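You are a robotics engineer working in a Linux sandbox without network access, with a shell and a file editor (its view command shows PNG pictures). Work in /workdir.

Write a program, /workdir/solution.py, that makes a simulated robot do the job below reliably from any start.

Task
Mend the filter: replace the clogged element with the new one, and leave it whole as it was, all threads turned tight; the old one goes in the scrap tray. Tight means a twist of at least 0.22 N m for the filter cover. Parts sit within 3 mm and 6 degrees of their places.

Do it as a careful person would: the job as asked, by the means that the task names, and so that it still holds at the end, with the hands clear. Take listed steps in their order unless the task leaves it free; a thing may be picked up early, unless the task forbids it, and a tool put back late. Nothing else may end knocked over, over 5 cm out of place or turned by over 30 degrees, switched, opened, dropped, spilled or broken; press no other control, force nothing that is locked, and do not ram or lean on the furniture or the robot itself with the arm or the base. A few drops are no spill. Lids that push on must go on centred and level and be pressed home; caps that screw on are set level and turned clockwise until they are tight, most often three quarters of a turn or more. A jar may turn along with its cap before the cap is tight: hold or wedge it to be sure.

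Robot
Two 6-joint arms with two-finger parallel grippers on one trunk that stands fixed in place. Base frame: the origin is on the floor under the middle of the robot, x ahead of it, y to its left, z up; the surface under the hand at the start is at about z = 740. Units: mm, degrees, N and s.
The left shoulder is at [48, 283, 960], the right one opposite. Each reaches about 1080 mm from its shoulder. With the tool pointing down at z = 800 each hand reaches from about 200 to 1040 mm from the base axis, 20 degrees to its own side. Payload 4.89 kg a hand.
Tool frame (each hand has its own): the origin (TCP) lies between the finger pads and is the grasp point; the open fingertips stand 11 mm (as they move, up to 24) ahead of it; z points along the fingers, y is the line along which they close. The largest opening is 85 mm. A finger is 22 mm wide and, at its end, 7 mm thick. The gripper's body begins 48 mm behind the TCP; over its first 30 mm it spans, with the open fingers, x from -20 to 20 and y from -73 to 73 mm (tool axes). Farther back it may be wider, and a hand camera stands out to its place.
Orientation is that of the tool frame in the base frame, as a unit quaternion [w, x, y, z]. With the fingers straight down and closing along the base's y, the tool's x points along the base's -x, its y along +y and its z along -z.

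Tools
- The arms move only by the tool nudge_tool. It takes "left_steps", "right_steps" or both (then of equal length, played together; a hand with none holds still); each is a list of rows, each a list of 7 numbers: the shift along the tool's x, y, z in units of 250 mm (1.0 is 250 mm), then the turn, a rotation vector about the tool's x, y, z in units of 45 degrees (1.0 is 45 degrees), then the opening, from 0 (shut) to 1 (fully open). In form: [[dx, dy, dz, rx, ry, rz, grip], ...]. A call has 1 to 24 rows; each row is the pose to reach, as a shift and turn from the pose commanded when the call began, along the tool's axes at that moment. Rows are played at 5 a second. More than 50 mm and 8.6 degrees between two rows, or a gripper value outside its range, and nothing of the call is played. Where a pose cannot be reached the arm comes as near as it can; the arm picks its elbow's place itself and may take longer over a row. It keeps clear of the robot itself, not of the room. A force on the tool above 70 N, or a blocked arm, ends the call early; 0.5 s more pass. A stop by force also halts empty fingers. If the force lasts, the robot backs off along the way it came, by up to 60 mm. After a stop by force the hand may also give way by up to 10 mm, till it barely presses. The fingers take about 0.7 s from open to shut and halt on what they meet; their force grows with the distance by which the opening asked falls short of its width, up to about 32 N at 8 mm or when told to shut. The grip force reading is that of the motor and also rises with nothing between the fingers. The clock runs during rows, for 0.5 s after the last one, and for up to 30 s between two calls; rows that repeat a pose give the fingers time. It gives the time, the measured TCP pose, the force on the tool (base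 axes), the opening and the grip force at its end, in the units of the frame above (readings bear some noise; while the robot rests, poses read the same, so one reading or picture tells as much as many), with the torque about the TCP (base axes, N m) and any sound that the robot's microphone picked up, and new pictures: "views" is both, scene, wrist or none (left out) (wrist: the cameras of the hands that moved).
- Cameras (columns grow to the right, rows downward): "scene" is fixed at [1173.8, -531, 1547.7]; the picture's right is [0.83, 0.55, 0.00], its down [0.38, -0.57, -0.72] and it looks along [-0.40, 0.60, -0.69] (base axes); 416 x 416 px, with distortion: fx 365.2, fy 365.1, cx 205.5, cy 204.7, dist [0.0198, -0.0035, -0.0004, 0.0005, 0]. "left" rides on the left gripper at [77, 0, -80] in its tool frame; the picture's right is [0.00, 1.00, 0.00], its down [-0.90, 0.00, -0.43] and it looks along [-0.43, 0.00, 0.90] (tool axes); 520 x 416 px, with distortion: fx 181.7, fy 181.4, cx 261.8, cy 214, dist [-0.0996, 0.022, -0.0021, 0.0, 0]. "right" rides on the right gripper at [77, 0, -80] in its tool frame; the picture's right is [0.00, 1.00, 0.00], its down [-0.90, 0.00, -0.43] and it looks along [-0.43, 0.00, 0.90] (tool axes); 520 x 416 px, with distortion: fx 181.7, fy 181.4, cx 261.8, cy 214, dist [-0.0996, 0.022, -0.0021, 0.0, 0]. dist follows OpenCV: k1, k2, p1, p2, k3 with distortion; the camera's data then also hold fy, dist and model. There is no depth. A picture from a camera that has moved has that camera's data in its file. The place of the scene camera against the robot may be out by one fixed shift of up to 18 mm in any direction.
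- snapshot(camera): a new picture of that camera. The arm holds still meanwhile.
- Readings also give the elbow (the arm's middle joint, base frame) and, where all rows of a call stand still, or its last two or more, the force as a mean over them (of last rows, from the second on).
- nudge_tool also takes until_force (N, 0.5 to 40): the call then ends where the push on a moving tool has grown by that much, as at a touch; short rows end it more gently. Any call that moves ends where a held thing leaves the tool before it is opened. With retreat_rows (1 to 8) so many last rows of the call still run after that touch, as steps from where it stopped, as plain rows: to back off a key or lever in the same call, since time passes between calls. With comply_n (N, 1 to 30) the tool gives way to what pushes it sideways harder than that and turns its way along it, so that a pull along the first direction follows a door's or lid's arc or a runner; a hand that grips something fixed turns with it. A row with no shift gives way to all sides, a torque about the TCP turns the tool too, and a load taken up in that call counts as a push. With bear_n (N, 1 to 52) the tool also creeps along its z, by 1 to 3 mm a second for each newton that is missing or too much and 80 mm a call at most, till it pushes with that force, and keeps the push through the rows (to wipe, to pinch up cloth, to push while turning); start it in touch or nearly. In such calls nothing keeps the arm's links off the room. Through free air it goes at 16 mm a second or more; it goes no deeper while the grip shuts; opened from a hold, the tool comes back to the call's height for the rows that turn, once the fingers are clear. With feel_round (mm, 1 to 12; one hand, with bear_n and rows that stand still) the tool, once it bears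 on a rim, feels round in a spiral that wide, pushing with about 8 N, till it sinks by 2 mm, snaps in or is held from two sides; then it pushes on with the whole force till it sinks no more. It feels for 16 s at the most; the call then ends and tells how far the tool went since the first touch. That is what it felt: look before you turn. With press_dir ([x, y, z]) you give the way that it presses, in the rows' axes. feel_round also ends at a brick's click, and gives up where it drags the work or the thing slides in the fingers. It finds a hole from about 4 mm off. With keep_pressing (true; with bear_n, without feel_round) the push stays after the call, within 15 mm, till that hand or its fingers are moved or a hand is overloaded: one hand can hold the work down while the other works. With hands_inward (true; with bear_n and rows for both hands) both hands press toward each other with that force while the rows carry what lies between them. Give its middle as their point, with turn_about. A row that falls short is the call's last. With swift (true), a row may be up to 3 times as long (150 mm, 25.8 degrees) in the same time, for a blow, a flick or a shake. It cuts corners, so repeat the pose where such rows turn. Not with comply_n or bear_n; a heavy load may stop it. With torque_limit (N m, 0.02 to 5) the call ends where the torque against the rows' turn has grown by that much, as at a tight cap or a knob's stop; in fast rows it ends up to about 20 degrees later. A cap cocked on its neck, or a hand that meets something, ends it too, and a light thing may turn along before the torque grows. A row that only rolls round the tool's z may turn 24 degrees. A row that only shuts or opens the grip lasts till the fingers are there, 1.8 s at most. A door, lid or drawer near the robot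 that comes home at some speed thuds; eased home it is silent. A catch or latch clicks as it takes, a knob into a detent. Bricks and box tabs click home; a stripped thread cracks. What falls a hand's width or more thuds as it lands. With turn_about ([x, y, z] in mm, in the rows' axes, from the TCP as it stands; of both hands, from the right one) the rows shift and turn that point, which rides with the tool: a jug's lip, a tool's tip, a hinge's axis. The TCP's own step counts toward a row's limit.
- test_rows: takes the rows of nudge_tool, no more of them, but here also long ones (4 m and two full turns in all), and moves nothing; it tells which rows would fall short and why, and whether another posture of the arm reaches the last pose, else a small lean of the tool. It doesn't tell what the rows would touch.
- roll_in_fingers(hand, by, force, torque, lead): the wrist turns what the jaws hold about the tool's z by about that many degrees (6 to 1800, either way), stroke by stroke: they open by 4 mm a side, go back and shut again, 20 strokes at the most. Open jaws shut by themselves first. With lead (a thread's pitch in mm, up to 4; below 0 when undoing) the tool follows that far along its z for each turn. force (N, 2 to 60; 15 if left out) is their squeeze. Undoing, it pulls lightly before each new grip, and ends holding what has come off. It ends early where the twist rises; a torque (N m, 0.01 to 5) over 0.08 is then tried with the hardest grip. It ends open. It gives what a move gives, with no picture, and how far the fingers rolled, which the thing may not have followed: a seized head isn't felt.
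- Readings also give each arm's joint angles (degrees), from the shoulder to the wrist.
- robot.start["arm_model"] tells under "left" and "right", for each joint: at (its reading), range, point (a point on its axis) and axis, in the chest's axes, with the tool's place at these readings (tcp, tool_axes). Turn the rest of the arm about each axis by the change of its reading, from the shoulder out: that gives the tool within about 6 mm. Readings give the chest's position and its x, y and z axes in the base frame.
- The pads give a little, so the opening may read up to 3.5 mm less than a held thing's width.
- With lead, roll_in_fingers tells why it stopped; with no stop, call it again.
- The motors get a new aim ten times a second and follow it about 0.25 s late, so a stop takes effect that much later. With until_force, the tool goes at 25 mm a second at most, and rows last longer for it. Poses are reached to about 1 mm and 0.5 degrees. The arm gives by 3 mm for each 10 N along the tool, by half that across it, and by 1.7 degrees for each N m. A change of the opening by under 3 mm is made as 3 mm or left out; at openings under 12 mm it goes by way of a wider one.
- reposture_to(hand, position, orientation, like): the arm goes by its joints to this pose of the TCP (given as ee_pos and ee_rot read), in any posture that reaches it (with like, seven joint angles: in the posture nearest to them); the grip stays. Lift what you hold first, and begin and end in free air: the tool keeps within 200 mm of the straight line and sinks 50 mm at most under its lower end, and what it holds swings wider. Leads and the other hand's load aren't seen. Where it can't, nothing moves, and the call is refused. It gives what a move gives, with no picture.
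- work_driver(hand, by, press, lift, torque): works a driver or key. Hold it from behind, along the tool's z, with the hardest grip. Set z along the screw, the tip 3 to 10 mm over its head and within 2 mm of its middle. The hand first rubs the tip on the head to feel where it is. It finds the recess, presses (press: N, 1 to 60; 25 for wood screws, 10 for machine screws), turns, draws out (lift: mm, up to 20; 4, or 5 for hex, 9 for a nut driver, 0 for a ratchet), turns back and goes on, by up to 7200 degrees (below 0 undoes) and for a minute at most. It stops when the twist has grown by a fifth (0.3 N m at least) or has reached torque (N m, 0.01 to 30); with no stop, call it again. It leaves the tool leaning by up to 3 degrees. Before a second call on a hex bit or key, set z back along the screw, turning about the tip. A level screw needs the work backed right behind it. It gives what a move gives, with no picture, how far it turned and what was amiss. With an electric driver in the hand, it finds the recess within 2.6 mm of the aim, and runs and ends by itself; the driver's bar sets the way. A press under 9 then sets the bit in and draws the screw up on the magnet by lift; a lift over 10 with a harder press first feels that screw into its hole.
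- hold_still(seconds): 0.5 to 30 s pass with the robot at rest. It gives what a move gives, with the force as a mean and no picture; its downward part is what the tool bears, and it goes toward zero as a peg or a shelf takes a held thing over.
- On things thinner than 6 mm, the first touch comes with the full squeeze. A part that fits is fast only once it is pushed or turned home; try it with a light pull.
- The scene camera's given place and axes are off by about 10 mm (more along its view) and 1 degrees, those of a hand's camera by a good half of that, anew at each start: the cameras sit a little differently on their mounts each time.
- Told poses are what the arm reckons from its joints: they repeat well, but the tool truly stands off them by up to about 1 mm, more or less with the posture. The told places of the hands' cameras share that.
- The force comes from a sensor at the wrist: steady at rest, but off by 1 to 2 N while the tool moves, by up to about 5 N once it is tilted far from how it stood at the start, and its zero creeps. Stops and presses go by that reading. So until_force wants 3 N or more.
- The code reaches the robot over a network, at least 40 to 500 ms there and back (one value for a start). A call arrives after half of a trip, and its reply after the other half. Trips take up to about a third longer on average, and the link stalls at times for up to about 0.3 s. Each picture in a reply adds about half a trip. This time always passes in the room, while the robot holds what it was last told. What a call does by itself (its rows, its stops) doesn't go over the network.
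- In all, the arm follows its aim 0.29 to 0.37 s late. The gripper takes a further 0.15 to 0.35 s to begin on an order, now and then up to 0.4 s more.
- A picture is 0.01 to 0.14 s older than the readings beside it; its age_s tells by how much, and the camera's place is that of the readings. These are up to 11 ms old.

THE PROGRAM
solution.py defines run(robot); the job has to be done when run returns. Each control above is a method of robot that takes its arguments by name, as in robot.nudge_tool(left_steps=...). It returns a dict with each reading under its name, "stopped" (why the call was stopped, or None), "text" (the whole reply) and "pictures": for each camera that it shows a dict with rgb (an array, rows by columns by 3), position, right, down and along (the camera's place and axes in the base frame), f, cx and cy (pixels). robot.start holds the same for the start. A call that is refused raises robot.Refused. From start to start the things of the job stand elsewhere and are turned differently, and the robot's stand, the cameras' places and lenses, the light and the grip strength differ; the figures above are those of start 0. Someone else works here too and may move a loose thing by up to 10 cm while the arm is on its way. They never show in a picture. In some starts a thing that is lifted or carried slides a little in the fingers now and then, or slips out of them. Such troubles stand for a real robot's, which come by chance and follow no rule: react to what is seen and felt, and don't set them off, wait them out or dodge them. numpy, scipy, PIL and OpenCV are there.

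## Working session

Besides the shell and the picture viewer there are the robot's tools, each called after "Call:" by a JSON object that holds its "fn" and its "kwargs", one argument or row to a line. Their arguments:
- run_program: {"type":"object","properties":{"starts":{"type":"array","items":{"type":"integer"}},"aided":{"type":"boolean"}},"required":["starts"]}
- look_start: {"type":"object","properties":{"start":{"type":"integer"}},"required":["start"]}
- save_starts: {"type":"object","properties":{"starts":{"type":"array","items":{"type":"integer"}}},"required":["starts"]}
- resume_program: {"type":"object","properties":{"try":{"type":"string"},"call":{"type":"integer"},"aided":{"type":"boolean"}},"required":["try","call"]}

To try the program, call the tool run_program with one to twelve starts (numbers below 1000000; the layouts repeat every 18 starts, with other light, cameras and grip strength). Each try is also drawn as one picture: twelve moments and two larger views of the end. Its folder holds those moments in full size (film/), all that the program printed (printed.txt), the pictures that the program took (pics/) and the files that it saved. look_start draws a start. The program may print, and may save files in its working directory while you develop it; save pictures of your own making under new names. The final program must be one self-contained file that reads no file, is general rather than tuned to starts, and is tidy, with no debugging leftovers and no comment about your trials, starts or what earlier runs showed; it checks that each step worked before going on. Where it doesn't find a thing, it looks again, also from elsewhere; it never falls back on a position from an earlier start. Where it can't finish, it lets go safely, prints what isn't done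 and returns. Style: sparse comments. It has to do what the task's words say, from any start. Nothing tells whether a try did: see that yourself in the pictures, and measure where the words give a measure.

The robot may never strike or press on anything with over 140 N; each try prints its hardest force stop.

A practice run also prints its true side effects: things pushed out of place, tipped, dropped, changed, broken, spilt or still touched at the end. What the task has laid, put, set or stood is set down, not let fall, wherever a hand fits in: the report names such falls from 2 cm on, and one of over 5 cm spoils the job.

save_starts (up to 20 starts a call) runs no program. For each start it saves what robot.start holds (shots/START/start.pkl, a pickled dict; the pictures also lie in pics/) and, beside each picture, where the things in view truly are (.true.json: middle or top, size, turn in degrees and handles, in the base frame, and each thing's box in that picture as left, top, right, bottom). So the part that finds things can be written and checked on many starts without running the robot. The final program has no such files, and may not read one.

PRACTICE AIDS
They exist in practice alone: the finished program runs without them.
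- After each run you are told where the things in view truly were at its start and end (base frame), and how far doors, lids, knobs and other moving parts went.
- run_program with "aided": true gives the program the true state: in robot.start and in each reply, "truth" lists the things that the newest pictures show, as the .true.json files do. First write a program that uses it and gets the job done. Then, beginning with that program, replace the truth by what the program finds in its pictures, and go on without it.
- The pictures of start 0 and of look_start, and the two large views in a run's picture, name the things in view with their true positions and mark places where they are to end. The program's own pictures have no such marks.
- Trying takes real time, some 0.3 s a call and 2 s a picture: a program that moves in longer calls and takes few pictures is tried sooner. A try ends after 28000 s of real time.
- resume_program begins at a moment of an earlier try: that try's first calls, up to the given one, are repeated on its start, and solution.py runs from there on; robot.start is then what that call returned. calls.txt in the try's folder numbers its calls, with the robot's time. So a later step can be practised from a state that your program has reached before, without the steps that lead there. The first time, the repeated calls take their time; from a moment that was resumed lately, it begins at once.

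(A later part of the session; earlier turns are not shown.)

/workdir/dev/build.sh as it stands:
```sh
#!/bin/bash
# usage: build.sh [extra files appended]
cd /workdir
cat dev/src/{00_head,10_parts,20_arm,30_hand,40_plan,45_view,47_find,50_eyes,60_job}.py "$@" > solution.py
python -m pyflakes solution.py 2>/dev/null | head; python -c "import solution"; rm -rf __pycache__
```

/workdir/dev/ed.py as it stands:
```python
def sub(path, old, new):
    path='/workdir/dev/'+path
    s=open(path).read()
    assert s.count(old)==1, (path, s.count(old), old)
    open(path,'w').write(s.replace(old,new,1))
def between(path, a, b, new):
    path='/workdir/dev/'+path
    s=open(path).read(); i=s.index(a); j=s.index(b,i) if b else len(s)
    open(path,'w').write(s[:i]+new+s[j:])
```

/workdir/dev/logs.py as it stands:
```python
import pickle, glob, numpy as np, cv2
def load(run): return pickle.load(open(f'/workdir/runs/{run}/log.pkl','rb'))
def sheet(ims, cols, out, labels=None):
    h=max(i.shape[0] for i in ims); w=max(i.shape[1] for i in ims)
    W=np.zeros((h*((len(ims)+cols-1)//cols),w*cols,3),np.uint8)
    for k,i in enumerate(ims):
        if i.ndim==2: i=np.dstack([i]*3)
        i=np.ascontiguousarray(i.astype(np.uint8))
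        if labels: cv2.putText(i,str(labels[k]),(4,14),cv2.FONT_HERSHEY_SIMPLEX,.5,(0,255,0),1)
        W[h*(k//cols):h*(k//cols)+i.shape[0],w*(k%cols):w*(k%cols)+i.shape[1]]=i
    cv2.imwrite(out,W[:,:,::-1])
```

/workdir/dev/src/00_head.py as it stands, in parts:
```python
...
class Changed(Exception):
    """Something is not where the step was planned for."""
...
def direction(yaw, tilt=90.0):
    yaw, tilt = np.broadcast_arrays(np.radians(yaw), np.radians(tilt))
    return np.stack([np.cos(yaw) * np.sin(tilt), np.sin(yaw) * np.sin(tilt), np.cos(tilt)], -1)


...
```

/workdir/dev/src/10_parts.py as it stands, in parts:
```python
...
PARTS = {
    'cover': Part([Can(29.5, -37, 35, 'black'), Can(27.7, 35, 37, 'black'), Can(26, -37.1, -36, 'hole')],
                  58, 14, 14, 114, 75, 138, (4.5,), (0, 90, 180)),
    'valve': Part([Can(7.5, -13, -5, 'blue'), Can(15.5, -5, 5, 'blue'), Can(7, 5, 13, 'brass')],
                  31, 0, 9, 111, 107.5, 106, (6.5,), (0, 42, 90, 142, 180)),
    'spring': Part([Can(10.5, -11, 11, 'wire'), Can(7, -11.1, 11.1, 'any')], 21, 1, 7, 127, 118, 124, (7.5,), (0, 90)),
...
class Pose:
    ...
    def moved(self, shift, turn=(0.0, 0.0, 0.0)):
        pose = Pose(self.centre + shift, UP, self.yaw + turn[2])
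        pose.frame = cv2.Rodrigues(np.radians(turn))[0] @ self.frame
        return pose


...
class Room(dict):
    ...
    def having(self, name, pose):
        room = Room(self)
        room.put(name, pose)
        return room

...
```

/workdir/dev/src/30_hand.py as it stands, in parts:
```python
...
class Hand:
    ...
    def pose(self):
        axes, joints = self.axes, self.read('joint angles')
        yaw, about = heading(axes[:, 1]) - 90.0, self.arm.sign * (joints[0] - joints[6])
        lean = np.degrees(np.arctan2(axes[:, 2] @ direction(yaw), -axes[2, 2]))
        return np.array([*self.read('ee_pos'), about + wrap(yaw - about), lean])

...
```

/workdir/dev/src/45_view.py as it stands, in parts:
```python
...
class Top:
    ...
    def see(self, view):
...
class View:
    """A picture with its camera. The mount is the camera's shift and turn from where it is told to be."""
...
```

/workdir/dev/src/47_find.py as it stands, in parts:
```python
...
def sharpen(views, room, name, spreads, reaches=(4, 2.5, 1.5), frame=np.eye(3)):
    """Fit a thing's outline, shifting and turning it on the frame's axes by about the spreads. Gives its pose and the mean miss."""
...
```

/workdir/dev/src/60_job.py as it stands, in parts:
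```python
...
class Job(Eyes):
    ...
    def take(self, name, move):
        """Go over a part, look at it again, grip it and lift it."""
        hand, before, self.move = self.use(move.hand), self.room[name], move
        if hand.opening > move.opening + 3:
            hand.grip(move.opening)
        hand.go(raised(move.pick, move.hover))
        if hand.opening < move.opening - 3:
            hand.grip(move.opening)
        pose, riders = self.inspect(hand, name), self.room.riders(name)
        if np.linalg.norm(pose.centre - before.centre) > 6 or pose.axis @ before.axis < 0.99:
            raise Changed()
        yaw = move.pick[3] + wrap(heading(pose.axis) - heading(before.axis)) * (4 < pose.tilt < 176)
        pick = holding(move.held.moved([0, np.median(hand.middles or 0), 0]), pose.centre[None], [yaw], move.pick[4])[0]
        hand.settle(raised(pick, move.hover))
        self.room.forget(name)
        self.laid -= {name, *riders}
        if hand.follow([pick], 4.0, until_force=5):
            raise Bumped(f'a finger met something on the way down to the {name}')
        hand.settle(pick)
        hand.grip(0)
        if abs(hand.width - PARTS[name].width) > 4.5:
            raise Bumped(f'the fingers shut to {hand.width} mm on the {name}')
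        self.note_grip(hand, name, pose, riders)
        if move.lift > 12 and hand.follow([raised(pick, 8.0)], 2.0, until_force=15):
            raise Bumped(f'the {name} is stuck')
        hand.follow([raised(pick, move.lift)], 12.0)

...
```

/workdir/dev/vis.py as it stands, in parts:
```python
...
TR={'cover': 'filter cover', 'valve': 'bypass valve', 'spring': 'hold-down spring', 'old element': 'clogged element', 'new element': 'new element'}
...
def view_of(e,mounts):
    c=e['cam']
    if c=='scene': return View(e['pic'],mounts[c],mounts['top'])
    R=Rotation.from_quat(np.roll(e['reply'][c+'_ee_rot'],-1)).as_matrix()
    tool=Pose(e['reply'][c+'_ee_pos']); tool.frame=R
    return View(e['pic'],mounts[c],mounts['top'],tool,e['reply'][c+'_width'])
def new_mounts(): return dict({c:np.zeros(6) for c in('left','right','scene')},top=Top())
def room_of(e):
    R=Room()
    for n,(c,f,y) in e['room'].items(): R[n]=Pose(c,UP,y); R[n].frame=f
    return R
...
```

```bash
cd /workdir/dev; python - <<'E'
from ed import *
sub('src/60_job.py', """        if np.linalg.norm(pose.centre - before.centre) > 6 or pose.axis @ before.axis < 0.99:
            raise Changed()
""", """        shift = np.linalg.norm(pose.centre - before.centre)
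        if shift > 6 or pose.axis @ before.axis < 0.99:
            self.unsure |= {name} if shift > 9 else set()
            raise Changed()
""")
E
grep -n "Changed" ../runs/036_start16/trace.txt | head; sed -n '/look #33/,/look #40/p' ../runs/036_start16/trace.txt | cut -c1-170; cat src/30_hand.py
```

```text
106:  518     !! Changed  [701.7  11.2 847.5 -22.3  -0.2]
  501   look #33 left [821.1  10.6 908.6 -19.3   0.2]
  506   look #34 left [ 821.1   10.5  907.8 -139.5    0.3]
  506     confirm valve: valve: [820.7  11.2 852.5] t0 off [0.7 0.2 1.5] true t0 q 0.97 0.39 rider 0.46
  506 install cover
  506   take cover left pick [701.9  11.1 796.4 -22.3   0. ] place [820.8  10.8 873.4 -19.3   0. ] tilt 0.0 cost 1
  518     look #35 left [701.7  11.2 847.5 -22.3  -0.2]
  518       confirm cover: cover: [718.2 -44.2 777.1] t0 off [ 6.2 -3.2  0.1] true t0 q 0.79 0.80
  518     !! Changed  [701.7  11.2 847.5 -22.3  -0.2]
  518 install cover
  518   take cover left pick [718.2 -44.2 796.4 -10.6   0. ] place [820.8  10.8 873.4 -19.3   0. ] tilt 0.0 cost 4
  523     look #36 left [717.8 -44.4 847.3 -10.8  -0.1]
  523       confirm cover: cover: [716.7 -42.5 777.1] t0 off [ 4.7 -1.5  0.1] true t0 q 0.82 0.96
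  535       look #37 left [716.7 -42.6 796.  -10.7   0.2]
  535       note_grip cover: held [ 0.   0.3 18.9] pitch -0.2 w 59.1 true [ 4.8 -0.1 19. ] t0
  544   insert  left pick [718.2 -44.2 796.4 -10.6   0. ] place [820.8  10.8 873.4 -19.3   0. ] tilt 0.0 cost 4
  545       look #38 left [820.6  10.8 939.7 -19.    0.2]
  545       check_grip : held [ 0.   0.3 18.9] pitch -0.2 w 59.1 true [ 4.8 -0.3 19.7] t0
  560       sink : False at [821.1  10.9 877.9 -19.6   0.2] f [ 0.6 -0.   2.5]
  573       sink : False at [819.3  11.7 878.4 -19.1  -0. ] f [ 0.8 -0.2  2.1]
  584       sink : False at [821.3  10.4 877.9 -19.1   0.1] f [0.7 0.2 2.5]
  595       sink : False at [820.6  11.7 877.9 -19.6   0.2] f [1.2 0.2 1.1]
  606       sink : False at [820.6   9.4 878.3 -19.6  -0.1] f [ 0.8 -0.   1.4]
  616       sink : False at [819.3  10.9 877.8 -19.6  -0.1] f [ 0.5 -0.   1.8]
  627       sink : False at [822.4   9.5 878.  -19.1   0. ] f [ 0.1 -0.1  1.8]
  639       sink : False at [820.3  13.1 877.6 -19.6   0.2] f [ 0.9 -0.4  2.4]
  650       sink : False at [821.3   9.1 878.1 -19.2   0.3] f [ 0.7 -0.2  2.2]
  663       sink : False at [822.2  11.6 878.  -19.2  -0.2] f [-0.1 -0.1  2.4]
  674       sink : False at [820.    8.7 878.  -19.5   0.3] f [-0.1 -1.2  2.1]
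  675     !! Bumped the cover does not go in [818.9   9.9 878.8 -19.3   0.2]
  675 recover the cover does not go in
  675   put_aside 
  680     set_down  left pick [718.2 -44.2 796.4 -10.6   0. ] place [700.6  10.5 796.  -22.4   0.2] tilt 0 cost 4
  701 examine cover
  708   look #39 left [ 701.3   11.   966.8 -142.4    0.3]
  713   look #40 left [701.6  10.7 967.5 -22.5  -0.1]


# ---------------------------------------------------------------- moving a hand

class Hand:
    def __init__(self, job, side):
        self.job, self.side = job, side
        self.arm = Arm(job.robot.start, side)
        self.opening = 85.0
        self.load = []              # names of what it holds, with their poses in the hand
        self.mount = np.zeros(6)    # its camera's shift and turn from where it is told to be
        self.middles = []           # where held parts were seen along the line of the jaws
        self.home = np.array([470.0, -470.0 * self.arm.sign, 1120.0, 0.0, 0.0])

    def read(self, key):
        return np.array(self.job.reply[self.side + '_' + key], float)

    @property
    def axes(self):
        return Rotation.from_quat(np.roll(self.read('ee_rot'), -1)).as_matrix()

    @property
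    def pose(self):
        axes, joints = self.axes, self.read('joint angles')
        yaw, about = heading(axes[:, 1]) - 90.0, self.arm.sign * (joints[0] - joints[6])
        lean = np.degrees(np.arctan2(axes[:, 2] @ direction(yaw), -axes[2, 2]))
        return np.array([*self.read('ee_pos'), about + wrap(yaw - about), lean])

    @property
    def tool(self):
        return Pose(self.read('ee_pos'), self.axes[:, 2], heading(self.axes[:, 0]))

    @property
    def width(self):
        return float(self.read('width'))

    def facing(self, point):
        """The yaw that puts the wrist's roll in the middle of its range."""
        rel = np.asarray(point)[..., :2] - self.arm.base[:2]
        return heading(rel) - self.arm.sign * np.degrees(np.arcsin(np.minimum(self.arm.shifts[2] / np.linalg.norm(rel, axis=-1), 1)))

    def play(self, rows, **options):
        """Rows of (shift in mm, turn in degrees). Tells whether a touch or a twist ended them."""
        steps = [[float(v) for v in (*np.divide(row[:3], 250), *np.divide(row[3:], 45), self.opening / 85)] for row in rows]
        try:
            self.job.reply = self.job.robot.nudge_tool(**{self.side + '_steps': steps}, **options)
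        except self.job.robot.Refused as error:
            raise Failed(f'a move was refused ({error})')
        stop = self.job.reply['stopped'] or ''
        if self.load and ('left the tool' in stop or self.opening == 0 and self.width < PARTS[self.load[0][0]].width - 6):
            raise Dropped()
        if stop and 'asked' not in stop and 'left the tool' not in stop:
            raise Bumped(stop)
        return bool(stop)

    def follow(self, corners, step=40.0, **options):
        poses, last = [], self.pose
        for corner in corners:
            poses += [last] * bool(poses) + list(densify([last, corner], step)[1:])
            last = corner
        while poses:
            batch, poses = np.array(poses[:21]), poses[21:]
            axes = self.axes
            turns = Rotation.from_matrix(axes.T @ tool_axes(batch)).as_rotvec(degrees=True)
            rows = np.hstack([(batch[:, :3] - self.read('ee_pos')) @ axes, turns])
            lead_in = np.linspace(0, 1, 2 + int(np.linalg.norm(turns[0]) / 8.5))[1:-1, None] * rows[0]
            if self.play(np.vstack([lead_in, rows])[:24], **options):
                return True
        return False

    def settle(self, pose):
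        for _ in range(3):
            miss = np.abs(self.pose - pose)
            if np.hypot(*miss[:2]) < 0.4 and miss[2] < 0.7 and miss[3:].max() < 0.4:
                return
            self.follow([pose])

    def go(self, goal):
        """To a pose, round whatever is in the way. Down among the things it goes slowly and stops at a touch."""
        width = self.width if self.load else self.opening
        way = route(self.arm, self.job.room, self.pose, goal, width, self.load)
        if way is None:
            raise NoWay(f'no free way for the {self.side} hand')
        (points, radii), stretches = hand_balls(width, self.load), []
        for a, b in zip(way, way[1:]):
            poses = densify([a, b], 8.0)[1:]
            rising = b[2] - a[2] > 3 * np.linalg.norm(np.delete(b - a, 2))
            low = ((poses[:, 2:3] + tool_axes(poses)[:, 2] @ points.T - radii).min(1) < LOW) & ~rising
            stretches += [(low[i], poses[i]) for i in np.flatnonzero(np.append(np.diff(low), True))]
        for low, group in itertools.groupby(stretches, lambda stretch: stretch[0]):
            corners = [corner for _, corner in group]
            if low:
                self.creep(corners)
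            else:
                self.follow(corners, 22.0 if self.load else 40.0)
        if 3 < np.abs(self.pose - goal).max() < 20:
            self.creep([goal])
        if np.abs(self.pose - goal).max() > 5:
            raise Bumped(f'the {self.side} hand fell short')

    def creep(self, corners):
        if self.follow(corners, 8.0, until_force=10):
            raise Bumped(f'the {self.side} hand met something')

    def rise(self, by):
        self.follow([raised(np.append(self.pose[:4], round(self.pose[4])), by)], 15.0)

    def grip(self, opening):
        self.opening = opening
        if opening > 0:
            self.load = []
        self.play([np.zeros(6)])
        for _ in range(3):
            if (self.width > opening - 4) if opening else self.read('grasp_force') > 12:
                break
            self.play([np.zeros(6)] * 2)

    def roll(self, angle, advance=0.0, step=8.0, **options):
        count = int(np.ceil(abs(angle) / step))
        return self.play(np.linspace(0, 1, count + 1)[1:, None] * [0, 0, advance, 0, 0, angle], **options)

    def feel(self):
        """Force and torque, averaged at rest."""
        self.job.reply = self.job.robot.hold_still(seconds=0.5)
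        return self.read('mean force'), self.read('ft_torque')

    def sink(self, depth):
        """Creep down step by step. Tells whether nothing was felt in the way."""
        rest, end = self.feel()[0][2], self.pose[2] - depth
        for _ in range(int(2 * depth)):
            self.play([[*(-0.7 * self.axes[2]), 0, 0, 0]] * 3)
            if self.read('mean force')[2] - rest > 1.3:
                return False
            if self.pose[2] < end:
                break
        return True

    def in_hand(self, pose):
        return Pose(self.tool.local(pose.centre), pose.axis @ self.axes)

    def in_room(self, pose):
        return Pose(self.tool.world(pose.centre), self.axes @ pose.axis)

    def hold(self, name, pose, riders):
        self.load = [(name, pose)] + [(rider, riding(pose)) for rider in riders]
```

```bash
cd /workdir/dev; cat > t_starts.py <<'E'
from vis import *
import glob, time
old=track
def track2(views, room, name, rise=0.0):
    pose=old(views,room,name,rise)
    if name in('spring','tray'): return pose
    tilted = name in PARTS and 1 < pose.tilt < 179
    turn=8.0*tilted
    fits=[sharpen(views, room.having(name,pose), name,[4,4,rise,0,0,turn],(1.5,))]
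    fits+=[sharpen(views, room.having(name, pose.moved(4*direction(a))), name,[4,4,rise,0,0,turn]) for a in (0,90,180,270)]
    return min(fits,key=lambda f:f[1])[0]
res=[]
for run in sorted(glob.glob('../runs/03[56]_start*')):
    run=run.split('/')[-1]; D=load(run); m=new_mounts()
    for c in('left','right'): m['top'].see(View(D['start']['pictures'][c],m[c],m['top']))
    for i,e in enumerate(D['log']):
        m[e['cam']][:]=e['mount']; v=view_of(e,m); m['top'].see(v)
        tag=e['tag'].split('/')[-1]
        if not tag.startswith('take '): continue
        n=tag[5:].rsplit(' ',1)[0]
        if n=='spring' or TR[n] not in e['truth']: continue
        R=room_of(e)
        if n not in R: continue
        t=np.array(e['truth'][TR[n]]['centre'])
        if np.linalg.norm(R[n].centre-t)>30: continue
        a=old([v],R,n); b=track2([v],R,n)
        ea,eb=np.linalg.norm((a.centre-t)[:2]),np.linalg.norm((b.centre-t)[:2])
        res.append((ea,eb))
        if max(ea,eb)>2 or abs(ea-eb)>0.5: print(run,i,n,'%.1f %.1f'%(ea,eb),flush=True)
res=np.array(res); print(len(res),res.mean(0),res.max(0))
E
time python t_starts.py
```

```text
035_start0 20 old element 2.0 1.9
035_start10 25 new element 2.4 2.3
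035_start11 35 cover 0.1 1.3
035_start4 19 valve 4.1 4.2
035_start4 27 new element 1.0 1.5
035_start7 17 valve 0.7 3.8
036_start12 41 cover 5.6 5.6
036_start12 42 cover 6.3 6.3
036_start13 17 valve 0.5 5.1
036_start16 36 cover 5.0 4.9
123 [0.99 1.08] [6.31 6.33]
real	1m46.167s
user	1m45.384s
sys	0m0.348s
```

```bash
cd /workdir; grep -n -B6 -A12 "look #19" runs/035_start4/trace.txt | cut -c1-160; dev/build.sh dev/trace.py
```

```text
47-  263       note_grip cover: held [ 0.6  0.  19.2] pitch 0.2 w 58.4 true [-0.7 -0.5 19.2] t0
48-  268   set_down  left pick [769.5  60.5 873.3  -2.2   0. ] place [769.5 240.5 796.4  -3.6   0. ] tilt 0.0 cost 93
49-  295   look #18 left [769.2 239.9 862.4  -3.3   0.2]
50-  295     confirm cover: cover: [769.4 240.  777.1] t0 off [-0.6  0.   0.1] true t0 q 0.89 0.98
51-  295 bring_near valve
52-  295   take valve left pick [769.5  60.5 871.1 -47.2   0. ] place [679.5 -59.5 773.1 -57.9   0. ] tilt 0.0 cost 121
53:  310     look #19 left [769.3  60.4 915.3 -47.3   0.2]
54-  310       confirm valve: valve: [767.2  63.  851. ] t0 off [-2.8  3.  -0. ] true t0 q 0.87 0.38 rider 0.25
55-  322       look #20 left [766.7  63.1 871.  -47.3   0.2]
56-  322       note_grip valve: held [-0.3  0.3 20. ] pitch -0.2 w 31.5 true [-4.4  0.2 20. ] t0
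57-  326   set_down  left pick [769.5  60.5 871.1 -47.2   0. ] place [679.5 -59.5 773.1 -57.9   0. ] tilt 0.0 cost 121
58-  348   look #21 left [679.6 -59.4 817.2 -57.8  -0.1]
59-  348     confirm valve: valve: [681.7 -63.  753. ] t0 off [-0.3  0.   0. ] true t0 q 0.98 0.39 rider 0.48
60-  348 scrap old element
61-  348   take old element right pick [769.5  60.5 846.7  10.1   0. ] place [ 776.5 -180.8  824.8    8.2    0. ] tilt 0.0 cost 68
62-  375     look #22 right [769.8  59.6 907.9   9.8  -0. ]
63-  375       confirm old element: old element: [769.5  60.8 806. ] t0 off [-0.5  0.8 -0. ] true t0 q 0.79 0.14
64-  392       look #23 right [769.1  60.4 847.3  10.1   0. ]
65-  392       note_grip old element: held [-0.4  0.7 41.3] pitch -0.0 w 39.7 true [-0.8 -0.6 41.3] t0
```

Call:
{"fn": "run_program", "kwargs": {
  "starts": [16,100,101,102,103,104,105,106,107,108,109,110],
  "aided": true
}}

```text
start 16: the program ran to its end; ended at 714 s after 373 calls; force stops 0; side effects: none; picture: runs/037_start16/film.png
truly, at the start (base frame, mm): new element middle [918.0, 178.0, 780.0], turned -8.0 degrees; filter cover middle [820.0, 10.0, 848.0], turned 90.0 degrees; scrap tray top [810.0, -240.0, 744.0], turned 92.0 degrees; scrap tray middle [810.0, -240.0, 756.0], turned 92.0 degrees; leaflet middle [528.0, -80.0, 873.0], turned 91.0 degrees; wipes carton middle [480.0, 480.0, 795.0], turned 84.0 degrees
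truly, at the end (base frame, mm): filter cover middle [820.0, 10.0, 848.0], turned 101.0 degrees; clogged element middle [807.0, -235.0, 784.0], turned 88.0 degrees; scrap tray top [810.0, -240.0, 744.0], turned 92.0 degrees
pics 42 cpu 31 []

start 100: the program ran to its end; ended at 767 s after 400 calls; force stops 0; side effects: none; picture: runs/037_start100/film.png
truly, at the start (base frame, mm): new element middle [998.0, 264.0, 780.0], turned 110.0 degrees; filter cover middle [820.0, 60.0, 848.0], turned 90.0 degrees; scrap tray top [810.0, -190.0, 744.0], turned 92.0 degrees; leaflet middle [582.0, 72.0, 873.0], turned 101.0 degrees
truly, at the end (base frame, mm): filter cover middle [820.0, 60.0, 848.0], turned 10.0 degrees; clogged element middle [811.0, -188.0, 784.0], turned 91.0 degrees; scrap tray top [810.0, -190.0, 744.0], turned 92.0 degrees; wipes carton middle [480.0, 530.0, 795.0], turned 84.0 degrees
pics 43 cpu 36 [' NoWay no free way for the left hand [ 986.2  245.3  841.4 -']

start 101: the program ran to its end; ended at 718 s after 367 calls; force stops 0; side effects: none; picture: runs/037_start101/film.png
truly, at the start (base frame, mm): new element middle [833.0, 176.0, 780.0], turned 69.0 degrees; filter cover middle [820.0, 60.0, 848.0], turned 90.0 degrees; scrap tray top [810.0, -190.0, 744.0], turned 92.0 degrees; leaflet middle [538.0, 114.0, 873.0], turned 84.0 degrees; wipes carton middle [480.0, 530.0, 795.0], turned 84.0 degrees
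truly, at the end (base frame, mm): filter cover middle [820.0, 60.0, 848.0], turned 102.0 degrees; clogged element middle [805.0, -190.0, 784.0], turned 95.0 degrees; scrap tray top [810.0, -190.0, 744.0], turned 92.0 degrees; wipes carton middle [480.0, 530.0, 795.0], turned 84.0 degrees
pics 42 cpu 32 []

start 102: the program ran to its end; ended at 841 s after 402 calls; force stops 0; side effects: none; picture: runs/037_start102/film.png
truly, at the start (base frame, mm): new element middle [736.0, 169.0, 780.0], turned -80.0 degrees; filter cover middle [770.0, 10.0, 848.0], turned 90.0 degrees; scrap tray top [760.0, -240.0, 744.0], turned 92.0 degrees; leaflet middle [504.0, 68.0, 873.0], turned 80.0 degrees; scrap tray middle [760.0, -240.0, 756.0], turned 92.0 degrees; wipes carton middle [430.0, 480.0, 795.0], turned 84.0 degrees
truly, at the end (base frame, mm): filter cover middle [770.0, 10.0, 848.0], turned 98.0 degrees; clogged element middle [755.0, -239.0, 784.0], turned 88.0 degrees; scrap tray top [760.0, -240.0, 744.0], turned 92.0 degrees
pics 51 cpu 36 []

start 103: the program ran to its end; ended at 1644 s after 857 calls; force stops 0; side effects: none; picture: runs/037_start103/film.png
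truly, at the start (base frame, mm): new element middle [904.0, 234.0, 780.0], turned -88.0 degrees; filter cover middle [870.0, 60.0, 848.0], turned 90.0 degrees; scrap tray top [860.0, -190.0, 744.0], turned 92.0 degrees; wipes carton middle [530.0, 530.0, 795.0], turned 84.0 degrees; leaflet middle [602.0, 60.0, 873.0], turned 89.0 degrees; scrap tray middle [860.0, -190.0, 756.0], turned 92.0 degrees
truly, at the end (base frame, mm): filter cover middle [870.0, 60.0, 848.0], turned -144.0 degrees; clogged element middle [859.0, -189.0, 784.0], turned 75.0 degrees; scrap tray top [860.0, -190.0, 744.0], turned 92.0 degrees; wipes carton middle [530.0, 530.0, 795.0], turned 84.0 degrees
pics 107 cpu 69 [' Dropped  [838.7  80.9 964.6 -12.2  -0. ]', ' Changed  [870.1  60.8 915.6 -15.3  -0.1]', ' Bumped the cover does not go home [869.9  60.4 877.2 -15.1 ', ' Bumped the cover does not go in [869.2  58.5 884.1  15.1  -']

start 104: the program ran to its end; ended at 961 s after 480 calls; force stops 0; side effects: none; picture: runs/037_start104/film.png
truly, at the start (base frame, mm): new element middle [934.0, 174.0, 780.0], turned 160.0 degrees; filter cover middle [870.0, 60.0, 848.0], turned 90.0 degrees; scrap tray top [860.0, -190.0, 744.0], turned 92.0 degrees; leaflet middle [612.0, 113.0, 873.0], turned 74.0 degrees; scrap tray middle [860.0, -190.0, 756.0], turned 92.0 degrees; wipes carton middle [530.0, 530.0, 795.0], turned 84.0 degrees
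truly, at the end (base frame, mm): filter cover middle [870.0, 60.0, 848.0], turned 12.0 degrees; clogged element middle [854.0, -190.0, 784.0], turned 96.0 degrees; scrap tray top [860.0, -190.0, 744.0], turned 92.0 degrees; wipes carton middle [530.0, 530.0, 795.0], turned 84.0 degrees
pics 66 cpu 46 [' Bumped something under the old element [ 851.2 -190.3  847.', ' Dropped  [ 716.6 -180.6  866.8    9.     9.9]']

start 105: the program ran to its end; ended at 980 s after 451 calls; force stops 0; side effects: none; picture: runs/037_start105/film.png
truly, at the start (base frame, mm): new element middle [906.0, -54.0, 780.0], turned 119.0 degrees; filter cover middle [770.0, -40.0, 848.0], turned 90.0 degrees; scrap tray top [760.0, -290.0, 744.0], turned 92.0 degrees; scrap tray middle [760.0, -290.0, 756.0], turned 92.0 degrees; leaflet middle [502.0, -91.0, 873.0], turned 103.0 degrees
truly, at the end (base frame, mm): new element middle [769.0, -40.0, 806.0], turned 112.0 degrees; filter cover middle [770.0, -40.0, 848.0], turned 98.0 degrees; clogged element middle [758.0, -290.0, 784.0], turned 93.0 degrees; scrap tray top [760.0, -290.0, 744.0], turned 92.0 degrees; wipes carton middle [430.0, 430.0, 795.0], turned 84.0 degrees
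pics 63 cpu 45 [' Dropped  [ 760.2 -260.3  869.7    1.9   -0.2]', ' Dropped  [ 890.3 -118.9  859.6   11.3   10.2]']

start 106: the program ran to its end; ended at 826 s after 399 calls; force stops 0; side effects: none; picture: runs/037_start106/film.png
truly, at the start (base frame, mm): new element middle [918.0, 177.0, 780.0], turned -9.0 degrees; filter cover middle [820.0, 10.0, 848.0], turned 90.0 degrees; scrap tray top [810.0, -240.0, 744.0], turned 92.0 degrees; leaflet middle [528.0, -80.0, 873.0], turned 91.0 degrees; wipes carton middle [480.0, 480.0, 795.0], turned 84.0 degrees
truly, at the end (base frame, mm): new element middle [820.0, 10.0, 806.0], turned -11.0 degrees; bypass valve middle [820.0, 10.0, 851.0], turned 89.0 degrees; hold-down spring middle [820.0, 9.0, 867.0], turned 89.0 degrees; filter cover middle [820.0, 10.0, 848.0], turned 9.0 degrees; clogged element middle [807.0, -236.0, 784.0], turned 89.0 degrees; scrap tray top [810.0, -240.0, 744.0], turned 92.0 degrees; wipes carton middle [480.0, 480.0, 795.0], turned 84.0 degrees
pics 45 cpu 39 []

start 107: the program ran to its end; ended at 1732 s after 733 calls; force stops 0; side effects: none; picture: runs/037_start107/film.png
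truly, at the start (base frame, mm): new element middle [812.0, 352.0, 780.0], turned -100.0 degrees; filter cover middle [870.0, 110.0, 848.0], turned 90.0 degrees; scrap tray top [860.0, -140.0, 744.0], turned 92.0 degrees; leaflet middle [641.0, 170.0, 873.0], turned 89.0 degrees; wipes carton middle [530.0, 580.0, 795.0], turned 84.0 degrees
truly, at the end (base frame, mm): filter cover middle [870.0, 110.0, 848.0], turned 58.0 degrees; clogged element middle [862.0, -144.0, 784.0], turned 92.0 degrees; scrap tray top [860.0, -140.0, 744.0], turned 92.0 degrees
pics 130 cpu 110 [' Changed  [869.4 109.9 915.7 -27.1   0.2]', ' Changed  [870.4 108.8 915.9 -27.2  -0.2]', ' Changed  [868.9 109.6 915.7 -27.5   0.1]', ' Changed  [864.9 106.9 910.2  25.   19.9]', ' Changed  [ 867.6  103.7  911.1 -109.9  -20.1]', ' Changed  [866.5 104.6 909.9  55.2  20.4]', ' Changed  [862.9 109.3 909.1  -5.   20. ]', ' Changed  [862.8 109.  909.7  10.2  19.9]']

start 108: the program ran to its end; ended at 912 s after 370 calls; force stops 0; side effects: none; picture: runs/037_start108/film.png
truly, at the start (base frame, mm): new element middle [900.0, 211.0, 780.0], turned 64.0 degrees; filter cover middle [870.0, 60.0, 848.0], turned 90.0 degrees; scrap tray top [860.0, -190.0, 744.0], turned 92.0 degrees; leaflet middle [639.0, 26.0, 873.0], turned 87.0 degrees; wipes carton middle [530.0, 530.0, 795.0], turned 84.0 degrees
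truly, at the end (base frame, mm): filter cover middle [870.0, 60.0, 848.0], turned 99.0 degrees; clogged element middle [860.0, -185.0, 784.0], turned 90.0 degrees; scrap tray top [860.0, -190.0, 744.0], turned 92.0 degrees; wipes carton middle [530.0, 530.0, 795.0], turned 84.0 degrees
pics 42 cpu 28 []

start 109: the program ran to its end; ended at 759 s after 366 calls; force stops 0; side effects: none; picture: runs/037_start109/film.png
truly, at the start (base frame, mm): new element middle [697.0, 156.0, 780.0], turned 52.0 degrees; filter cover middle [770.0, 10.0, 848.0], turned 90.0 degrees; scrap tray top [760.0, -240.0, 744.0], turned 92.0 degrees; leaflet middle [496.0, -91.0, 873.0], turned 98.0 degrees; scrap tray middle [760.0, -240.0, 756.0], turned 92.0 degrees; wipes carton middle [430.0, 480.0, 795.0], turned 84.0 degrees
truly, at the end (base frame, mm): filter cover middle [770.0, 10.0, 848.0], turned 103.0 degrees; clogged element middle [759.0, -239.0, 784.0], turned 89.0 degrees; scrap tray top [760.0, -240.0, 744.0], turned 92.0 degrees; wipes carton middle [430.0, 480.0, 795.0], turned 84.0 degrees
pics 42 cpu 31 []

start 110: the program ran to its end; ended at 816 s after 404 calls; force stops 0; side effects: none; picture: runs/037_start110/film.png
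truly, at the start (base frame, mm): new element middle [842.0, 217.0, 780.0], turned 123.0 degrees; filter cover middle [820.0, 60.0, 848.0], turned 90.0 degrees; scrap tray top [810.0, -190.0, 744.0], turned 92.0 degrees; leaflet middle [599.0, -70.0, 873.0], turned 95.0 degrees; wipes carton middle [480.0, 530.0, 795.0], turned 84.0 degrees; scrap tray middle [810.0, -190.0, 756.0], turned 92.0 degrees
truly, at the end (base frame, mm): filter cover middle [820.0, 60.0, 848.0], turned 20.0 degrees; clogged element middle [809.0, -189.0, 784.0], turned 89.0 degrees; scrap tray top [810.0, -190.0, 744.0], turned 92.0 degrees; wipes carton middle [480.0, 530.0, 795.0], turned 84.0 degrees
pics 49 cpu 32 [' Changed  [728.8 211.4 847.8  -6.   -0.1]']
```

```bash
cd /workdir; grep -v 'grip_cover\|turn_cover' runs/037_start103/trace.txt | sed -n '25,260p' | cut -c1-165
```

```text
   95       spot new element: [903.6 234.2 780.1] t0 off [-0.4  0.2  0.1] true t0 0.74 0.73
  102       look #11 left [903.7 235.4 849.9 116.4   0.2]
  108       look #12 left [902.5 234.5 850.6  -3.2   0.2]
  113       look #13 left [ 903.2  235.3  850.2 -123.8    0.2]
  113       new element: [903.1 235.4 780.1] t0 off [-0.9  1.4  0.1] true t0
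  113   leaflet [697.2  61.4 740. ] 90 true [698.5  58.3 873. ]89.0 tray: [ 857.8 -186.5  740. ] t0 off [ -2.2   3.5 -16. ] true t0
  113 unscrew 
  222 bring_near cover
  222   take cover left pick [870.4  60.8 873.3 -15.2   0. ] place [780.4 210.8 796.4  -5.9   0. ] tilt 0.0 cost 95
  231     look #14 left [869.8  60.8 940.  -14.9   0.4]
  231       confirm cover: cover: [869.5  60.7 854. ] t0 off [-0.5  0.7 -0. ] true t0 q 0.69 0.92
  239       look #15 left [869.6  61.  873.2 -15.4  -0. ]
  239       note_grip cover: held [ 0.   0.3 19.2] pitch -0.0 w 59.8 true [-0.7 -0.9 19.2] t0
  243   set_down  left pick [870.4  60.8 873.3 -15.2   0. ] place [780.4 210.8 796.4  -5.9   0. ] tilt 0.0 cost 95
  247     !! Dropped  [838.7  80.9 964.6 -12.2  -0. ]
  247 recover 
  247   let_go 
  252 look #16 left [838.9  81.  980.  -12.2  -0. ]
  252 search ['cover']
  252   spot cover: [751.7  91.6 777. ] t180 off [0.7 0.6 0. ] true t180 0.92 0.74
  252   examine cover
  256     look #17 left [751.5  91.1 966.4 -15.1  -0.1]
  261     look #18 left [ 751.7   91.   966.9 -135.4   -0.1]
  261     spot cover: [751.7  91.5 777. ] t180 off [0.7 0.5 0. ] true t180 0.84 0.92
  261     spot cover: [751.6  91.2 777. ] t180 off [0.6 0.2 0. ] true t180 0.86 0.92
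  269     look #19 left [ 751.7   91.2  869.1 -135.3   -0.1]
  274     look #20 left [751.5  91.3 869.1 -15.3  -0.1]
  280     look #21 left [751.7  90.9 869.  104.5  -0.2]
  280     cover: [751.1  91.1 777. ] t180 off [0.1 0.1 0. ] true t180
  280 bring_near valve
  280   take valve left pick [870.4  60.8 871.1 -15.2   0. ] place [780.4 210.8 773.1  -5.9   0. ] tilt 0.0 cost 98
  292     look #22 left [870.1  60.8 915.6 -15.3  -0.1]
  292       confirm valve: valve: [871.5  60.5 851. ] t0 off [0.5 0.5 0. ] true t0 q 0.87 0.81
  292     !! Changed  [870.1  60.8 915.6 -15.3  -0.1]
  294 look #23 left [870.1  60.8 915.6 -15.3  -0.1]
  294 search ['spring']
  294   spot spring: [937.4 220.4 750.5] t90 h-180 off [ 2.4  4.4 -0.5] true t90 0.44 1.01
  294   examine spring
  301     look #24 left [ 880.8  193.2  982.1 -154.3  -15.4]
  309     look #25 left [881.4 193.4 981.8  25.4  15.1]
  309     spot spring: [936.  217.6 750.5] t90 h-166 off [ 1.   1.6 -0.5] true t90 0.64 0.98
  309     spot spring: [933.3 220.  750.5] t90 h-180 off [-1.7  4.  -0.5] true t90 0.47 1.09
  320     look #26 left [936.5 216.8 815.5 145.6   0.3]
  327     look #27 left [903.5 201.7 896.4  25.7  15.4]
  332     look #28 left [938.7 253.3 895.6 -94.3  15. ]
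  332     spring: [934.8 218.6 750.5] t90 h28 off [-0.2  2.6 -0.5] true t90
  332 bring_near valve
  332   take valve left pick [871.5  60.5 871.1 -15.2   0. ] place [780.4 210.8 773.1  -5.9   0. ] tilt 0.0 cost 98
  346     look #29 left [871.4  61.8 901.8 -15.6   0.2]
  346       confirm valve: valve: [871.4  60.6 851. ] t0 off [ 0.4  0.6 -0. ] true t0 q 0.86 0.80
  356       look #30 left [871.1  60.6 871.4 -14.9  -0.1]
  356       note_grip valve: held [-0.3  0.3 20.4] pitch 0.1 w 31.8 true [-0.1 -0.6 20.4] t0
  359   set_down  left pick [871.5  60.5 871.1 -15.2   0. ] place [780.4 210.8 773.1  -5.9   0. ] tilt 0.0 cost 98
  379   look #31 left [780.1 210.9 803.6  -6.1   0.1]
  379     confirm valve: valve: [780.5 211.4 753. ] t0 off [0.5 0.4 0. ] true t0 q 0.73 0.81
  379 scrap old element
  379   take old element right pick [868.2  59.9 848.2  22.5  10. ] place [ 855.4 -186.8  826.3    7.    10. ] tilt 0.0 cost 98
  403     look #32 right [869.   59.8 909.2  22.5  10.2]
  403       confirm old element: old element: [870.2  60.9 806. ] t0 off [-0.8  0.9 -0. ] true t0 q 0.76 0.13
  415       look #33 right [868.1  59.6 848.1  22.3  10. ]
  415       note_grip old element: held [ 4.9  0.2 41.9] pitch -10.0 w 39.5 true [ 5.4 -0.1 41.8] t0
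  432   look #34 right [ 855.8 -186.9  871.9    6.9    9.9]
  432     confirm tray: tray: [ 859.3 -189.5  740. ] t0 off [ -0.7   0.5 -16. ] true t0 q 0.72 1.09
  432   set_down  right pick [868.2  59.9 848.2  22.5  10. ] place [ 856.9 -189.8  826.3    7.    10. ] tilt 0.0 cost 98
  443 check 
  446   look #35 right [ 859.  -188.5  854.8    7.    -0.4]
  452   look #36 right [ 860.  -188.8  853.9 -112.8   -0.3]
  452     confirm tray: tray: [ 860.2 -189.   740. ] t0 off [  0.2   1.  -16. ] true t0 q 0.97 0.82
  452     confirm old element: old element: [ 859.1 -188.6  784.1] t0 off [0.1 0.4 0.1] true t0 q 0.41 0.79
  452 install new element
  452   take new element left pick [903.1 235.4 820.8  -3.4   0. ] place [870.4  60.8 846.8 -15.2   0. ] tilt 0.0 cost 2
  477     look #37 left [904.1 234.7 856.6  -3.4  -0.1]
  477       confirm new element: new element: [904.  235.4 780.1] t0 off [1.  1.4 0.1] true t0 q 0.76 0.80
  490       look #38 left [903.8 235.7 820.8  -3.4   0.4]
  490       note_grip new element: held [-0.   0.3 40.7] pitch -0.4 w 39.2 true [ 0.  -0.5 40.8] t0
  502   insert  left pick [903.1 235.4 820.8  -3.4   0. ] place [870.4  60.8 846.8 -15.2   0. ] tilt 0.0 cost 2
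  503       look #39 left [869.8  60.9 907.2 -15.5  -0. ]
  503       check_grip : held [-0.   0.3 40.7] pitch -0.4 w 39.2 true [ 0.8 -0.1 41.2] t0
  523       sink : True at [870.9  60.3 899.6 -14.9  -0.1] f [-0.2 -0.4 -0.2]
  538       sink : True at [870.3  60.2 856.4 -15.5   0.6] f [-0.3 -1.2 -0.1]
  544 check 
  547   look #40 left [869.9  60.8 876.3 -15.5  -0. ]
  552   look #41 left [ 869.7   60.8  876.  -134.8   -0.1]
  552     confirm new element: new element: [869.6  60.8 805.7] t0 off [-0.4  0.8 -0.3] true t0 q 0.71 0.15
  552 install valve
  552   take valve left pick [780.5 211.4 773.1 -20.9   0. ] place [870.   60.8 871.1 -15.2   0. ] tilt 0.0 cost 3
  565     look #42 left [780.7 210.8 803.5 -21.2  -0.1]
  565       confirm valve: valve: [780.7 211.4 753. ] t0 off [ 0.7  0.4 -0. ] true t0 q 0.78 0.79
  574       look #43 left [781.  211.3 773.4 -21.2  -0.1]
  574       note_grip valve: held [ 0.3  0.3 20.4] pitch 0.1 w 31.8 true [ 0.8 -0.7 20.4] t0
  586   insert  left pick [780.5 211.4 773.1 -20.9   0. ] place [870.   60.8 871.1 -15.2   0. ] tilt 0.0 cost 3
  587       look #44 left [870.   61.2 884.8 -15.6   0.1]
  587       check_grip : held [ 0.3  0.3 20.4] pitch 0.1 w 31.8 true [ 1.  -0.5 20.8] t0
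  605       sink : True at [870.4  60.2 874.9 -15.1  -0.3] f [-0.3 -0.6  0.3]
  611 check 
  613   look #45 left [870.7  60.2 894.1 -15.1   0.1]
  618   look #46 left [ 869.7   61.   893.9 -135.3    0.1]
  618     confirm valve: valve: [870.1  61.  851.8] t0 off [0.1 1.  0.8] true t0 q 0.86 0.80
  618 install spring
  618   bring_near spring
  618     take spring left pick [928.7 215.3 768.6  28.   20. ] place [930.4 233.9 768.6  90.   20. ] tilt 90 cost 174
  631       look #47 left [929.6 215.4 801.5  28.   19.8]
  631         confirm spring: spring: [936.3 218.1 750.5] t90 h28 off [ 1.3  2.1 -0.5] true t90 q 0.62 1.12
  636         note_grip spring: held [-0.3  0.3 19.8] pitch -110.4 w 21.3 true [ 1.6 -0.9 18.6] t90
  638     set_down  left pick [928.7 215.3 768.6  28.   20. ] place [930.4 233.9 768.6  90.   20. ] tilt 90 cost 174
  651 examine spring
  660   look #48 left [930.  240.4 940.2  -3.1  -0. ]
  666   look #49 left [ 930.3  239.9  940.4 -123.1    0.1]
  666   spot spring: [930.5 238.4 750.5] t90 h93 off [ 0.5  0.4 -0.5] true t90 0.89 1.01
  666   spot spring: [930.1 238.3 750.5] t90 h90 off [ 0.1  0.3 -0.5] true t90 0.85 1.13
  676   look #50 left [929.7 238.1 791.  -93.3  -0.2]
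  681   look #51 left [930.1 237.6 816.4  -3.    0. ]
  685   look #52 left [930.4 238.1 790.7  86.9  -0.1]
  685   spring: [929.6 239.1 750.5] t90 h90 off [-0.4  1.1 -0.5] true t90
  685 install spring
  685   bring_near spring
  685     take spring left pick [929.6 260.5 764.9  90.  -55. ] place [888.6 219.1 772.5 -35.1  35. ] tilt 0.0 cost 277
  692       look #53 left [929.4 259.6 797.4  90.1 -55.1]
  692         confirm spring: spring: [929.3 238.3 750.5] t90 h95 off [-0.7  0.3 -0.5] true t90 q 0.80 1.10
  702         note_grip spring: held [ 0.3  0.3 26.1] pitch -34.9 w 21.3 true [ 0.9 -0.9 26.1] t90
  703     set_down  left pick [929.6 260.5 764.9  90.  -55. ] place [888.6 219.1 772.5 -35.1  35. ] tilt 0.0 cost 277
  718 examine spring
  728   look #54 left [ 901.2  211.2  941.  -125.    -0.2]
  733   look #55 left [901.1 211.3 941.6  -4.9   0.1]
  733   spot spring: [901.5 210.5 750.5] t90 h60 off [ 0.5  0.5 -0.5] true t0 0.65 1.17
  733   spot spring: [901.4 211.2 751.1] t0 off [0.4 1.2 0.1] true t0 0.65 1.01
  742   look #56 left [901.5 210.9 816.4 114.8   0.2]
  748   look #57 left [901.5 210.4 815.8  -4.9   0.2]
  753   look #58 left [ 902.2  210.   815.5 -124.8    0.1]
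  753   spring: [902.1 211.1 751.1] t0 off [1.1 1.1 0.1] true t0
  753 install spring
  753   take spring left pick [902.1 211.1 769.4  -5.1   0. ] place [870.1  61.  885.4 -15.2   0. ] tilt 0.0 cost 2
  760     look #59 left [902.1 210.6 800.9  -5.3  -0.1]
  760       confirm spring: spring: [901.7 210.7 751.1] t0 off [0.7 0.7 0.1] true t0 q 0.70 1.10
  768       note_grip spring: held [-0.3  0.3 18.9] pitch -0.0 w 22.4 true [ 0.3 -0.5 19. ] t0
  780   insert  left pick [902.1 211.1 769.4  -5.1   0. ] place [870.1  61.  885.4 -15.2   0. ] tilt 0.0 cost 2
  798       sink : True at [869.6  61.4 891.4 -14.9  -0.3] f [-0.2 -0.4  0.1]
  804 check 
  810   look #60 left [ 859.8   51.2  931.9 -134.8  -15. ]
  816   look #61 left [856.6  64.8 932.  -15.6  15. ]
  816     confirm valve: valve: [870.2  61.2 851.7] t0 off [0.2 1.2 0.7] true t0 q 0.97 0.37 rider 0.50
  816 install cover
  816   bring_near cover
  816     take cover left pick [752.3  95.5 786.6  74.6 -60. ] place [780.4 231.2 774.1  90.   30. ] tilt 90 cost 279
  826       look #62 left [752.1  95.4 847.4  74.5 -60.1]
  826         confirm cover: cover: [751.2  90.8 777. ] t180 off [ 0.2 -0.2  0. ] true t180 q 0.93 0.85
  835         look #63 left [752.6  94.9 786.5  74.4 -59.8]
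  835         note_grip cover: held [-6.   0.2  8.5] pitch -120.2 w 58.1 true [-6.1  0.6  8.4] t180
  836     set_down  left pick [752.3  95.5 786.6  74.6 -60. ] place [780.4 231.2 774.1  90.   30. ] tilt 90 cost 279
  852 examine cover
  859   look #64 left [780.1 240.9 959.5  -3.3   0.1]
  864   look #65 left [ 780.6  240.4  959.5 -123.7   -0. ]
  864   spot cover: [781.6 240.2 769.5] t90 h88 off [0.6 0.2 0.5] true t90 0.97 1.08
  864   spot cover: [781.2 240.9 769.5] t90 h90 off [0.2 0.9 0.5] true t90 0.94 1.09
  873   look #66 left [ 780.3  240.7  829.1 -123.7   -0.1]
  878   look #67 left [781.  240.7 828.8  -3.7   0.1]
  884   look #68 left [780.8 240.5 828.5 116.7   0.3]
  884   cover: [780.7 240.2 769.5] t90 h90 off [-0.3  0.2  0.5] true t90
  884 install cover
  884   bring_near cover
  884     take cover left pick [780.7 256.9 772.1  90.  -60. ] place [869.  238.6 793.8  56.8  30. ] tilt 0.0 cost 265
  891       look #69 left [781.  256.9 832.5  90.  -60.2]
  891         confirm cover: cover: [780.  239.7 769.5] t90 h90 off [-1.  -0.3  0.5] true t90 q 0.96 1.04
  904         look #70 left [779.7 256.3 771.8  90.2 -60.2]
  904         note_grip cover: held [ 6.2  0.3 15.5] pitch -29.8 w 58.1 true [ 6.2 -0.2 16.4] t90
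  905     set_down  left pick [780.7 256.9 772.1  90.  -60. ] place [869.  238.6 793.8  56.8  30. ] tilt 0.0 cost 265
  920 examine cover
  926   look #71 left [870.  241.2 966.7  -3.1  -0. ]
  931   look #72 left [ 870.8  240.6  967.1 -123.1    0.1]
  931   spot cover: [869.8 241.8 777.1] t0 off [-0.2  0.8  0.1] true t0 0.89 0.91
  931   spot cover: [870.4 241.2 777.1] t0 off [0.4 0.2 0.1] true t0 0.88 0.91
  940   look #73 left [ 870.   242.1  844.2 -123.1    0.1]
  945   look #74 left [870.2 241.8 843.9  -3.6   0.2]
  950   look #75 left [870.6 241.3 844.  116.9  -0.1]
  950   cover: [870.6 241.2 777.1] t0 off [0.6 0.2 0.1] true t0
  950 install cover
  950   take cover left pick [870.6 241.2 796.4  -3.2   0. ] place [870.4  60.8 873.4 -15.2   0. ] tilt 0.0 cost 2
  958     look #76 left [870.3 241.  847.9  -3.2   0.1]
  958       confirm cover: cover: [870.5 241.4 777.1] t0 off [0.5 0.4 0.1] true t0 q 0.91 0.98
  966       look #77 left [870.2 241.  795.9  -3.   -0.1]
  966       note_grip cover: held [-0.3  0.3 18.8] pitch 0.1 w 58.8 true [ 0.2 -0.1 18.9] t0
  982   insert  left pick [870.6 241.2 796.4  -3.2   0. ] place [870.4  60.8 873.4 -15.2   0. ] tilt 0.0 cost 2
  983       look #78 left [870.6  61.3 939.9 -15.1  -0. ]
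  983       check_grip : held [-0.3  0.3 18.8] pitch 0.1 w 58.8 true [-0.5 -0.2 22.9] t0
 1000       sink : False at [869.5  60.3 877.1 -15.1  -0.1] f [-2.9 -1.8  1.1]
 1015       sink : False at [869.1  61.  877.1 -15.3  -0. ] f [ 1.4 -3.   2.5]
 1024       sink : False at [871.1  60.4 878.3 -15.2  -0.1] f [-6.4  0.5 -0.2]
 1033       sink : False at [870.8  61.8 882.2 -15.1  -0.1] f [1.3 0.6 8.1]
 1047       sink : True at [870.5  59.7 879.9 -15.1   0.1] f [-0.3  0.3 -0.2]
 1048     !! Bumped the cover does not go home [869.9  60.4 877.2 -15.1   0.1]
 1048 recover the cover does not go home
 1048   put_aside 
 1053     set_down  left pick [870.6 241.2 796.4  -3.2   0. ] place [870.2 240.6 795.9  -3.2  -0.1] tilt 0 cost 2
 1075 examine cover
 1078   look #79 left [870.2 240.7 967.3  -3.3  -0. ]
 1083   look #80 left [ 870.2  240.7  967.2 -123.3   -0.1]
 1083   spot cover: [871.7 241.7 777.1] t0 off [0.7 1.7 0.1] true t0 0.88 0.90
 1083   spot cover: [871.1 241.6 777.1] t0 off [0.1 1.6 0.1] true t0 0.86 0.91
 1091   look #81 left [ 870.1  241.   843.7 -123.3   -0.1]
 1096   look #82 left [870.6 241.1 843.8  -3.1  -0.2]
 1102   look #83 left [871.1 241.2 844.2 117.1  -0.5]
 1102   cover: [870.8 240.8 777.1] t0 off [-0.2  0.8  0.1] true t0
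 1102 check 
 1116   look #84 left [870.3  60.8 908.3 -15.2  -0.2]
 1121   look #85 left [ 870.5   60.7  909.2 -135.1    0. ]
 1121     confirm valve: valve: [870.   61.2 851.9] t0 off [-0.   1.2  0.9] true t0 q 0.98 0.40 rider 0.48
 1121 check 
 1139   look #86 right [ 859.4 -189.8  854.9 -113.     0.1]
 1144   look #87 right [ 860.1 -188.5  854.6    6.7   -0.1]
 1144     confirm tray: tray: [ 860. -189.  740.] t0 off [  0.   1. -16.] true t0 q 0.98 0.81
 1144     confirm old element: old element: [ 859.1 -188.5  784.1] t0 off [0.1 0.5 0.1] true t0 q 0.40 0.80
 1144 install cover
 1144   take cover left pick [870.8 240.8 796.4  -3.2   0. ] place [870.4  60.8 873.4  14.8   0. ] tilt 0.0 cost 26
 1169     look #88 left [871.2 241.  847.3  -3.3   0. ]
 1169       confirm cover: cover: [870.4 240.8 777.1] t0 off [-0.6  0.8  0.1] true t0 q 0.90 0.99
 1177       look #89 left [870.1 240.6 796.7  -3.3   0. ]
 1177       note_grip cover: held [-0.3  0.3 19.6] pitch -0.0 w 58.8 true [-0.9 -0.5 19.7] t0
 1193   insert  left pick [870.8 240.8 796.4  -3.2   0. ] place [870.4  60.8 873.4  14.8   0. ] tilt 0.0 cost 26
 1194       look #90 left [871.4  61.2 939.3  14.8  -0. ]
 1194       check_grip : held [-0.3  0.3 19.6] pitch -0.0 w 58.8 true [-0.5 -0.3 24.3] t0
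 1213       sink : False at [869.5  60.  878.5  14.7  -0. ] f [-3.2 -3.4  1.6]
 1225       sink : False at [869.1  60.3 878.5  14.7   0.5] f [ 0.3 -3.1  2.1]
 1235       sink : False at [871.7  60.6 880.5  14.9   0.1] f [-5.8 -3.3  0.5]
 1244       sink : False at [870.3  61.2 883.   14.4   0.5] f [ 2.9 -2.3  5.6]
 1257       sink : False at [870.9  59.2 882.3  14.5   0.5] f [-0.   1.   1.4]
 1268       sink : False at [867.8  59.9 883.6  14.9   0.2] f [-1.4 -0.9  2. ]
 1280       sink : False at [872.6  61.  882.9  14.9   0.2] f [-0.5 -0.7  2.3]
 1288       sink : False at [868.3  62.  884.2  15.1  -0.2] f [-1.1 -1.1  0.4]
 1301       sink : False at [872.1  58.9 883.6  14.9   0.2] f [-0.8 -1.2  2.1]
 1311       sink : False at [871.   62.2 883.7  14.5  -0.1] f [-1.3 -0.6  2.2]
 1320       sink : False at [869.2  58.6 883.6  14.5   0.3] f [-1.1 -1.   1.3]
 1321     !! Bumped the cover does not go in [869.2  58.5 884.1  15.1  -0.1]
 1321 recover the cover does not go in
 1321   put_aside 
 1326     set_down  left pick [870.8 240.8 796.4  -3.2   0. ] place [870.2 240.6 796.7  -3.2   0. ] tilt 0 cost 26
 1348 examine cover
```

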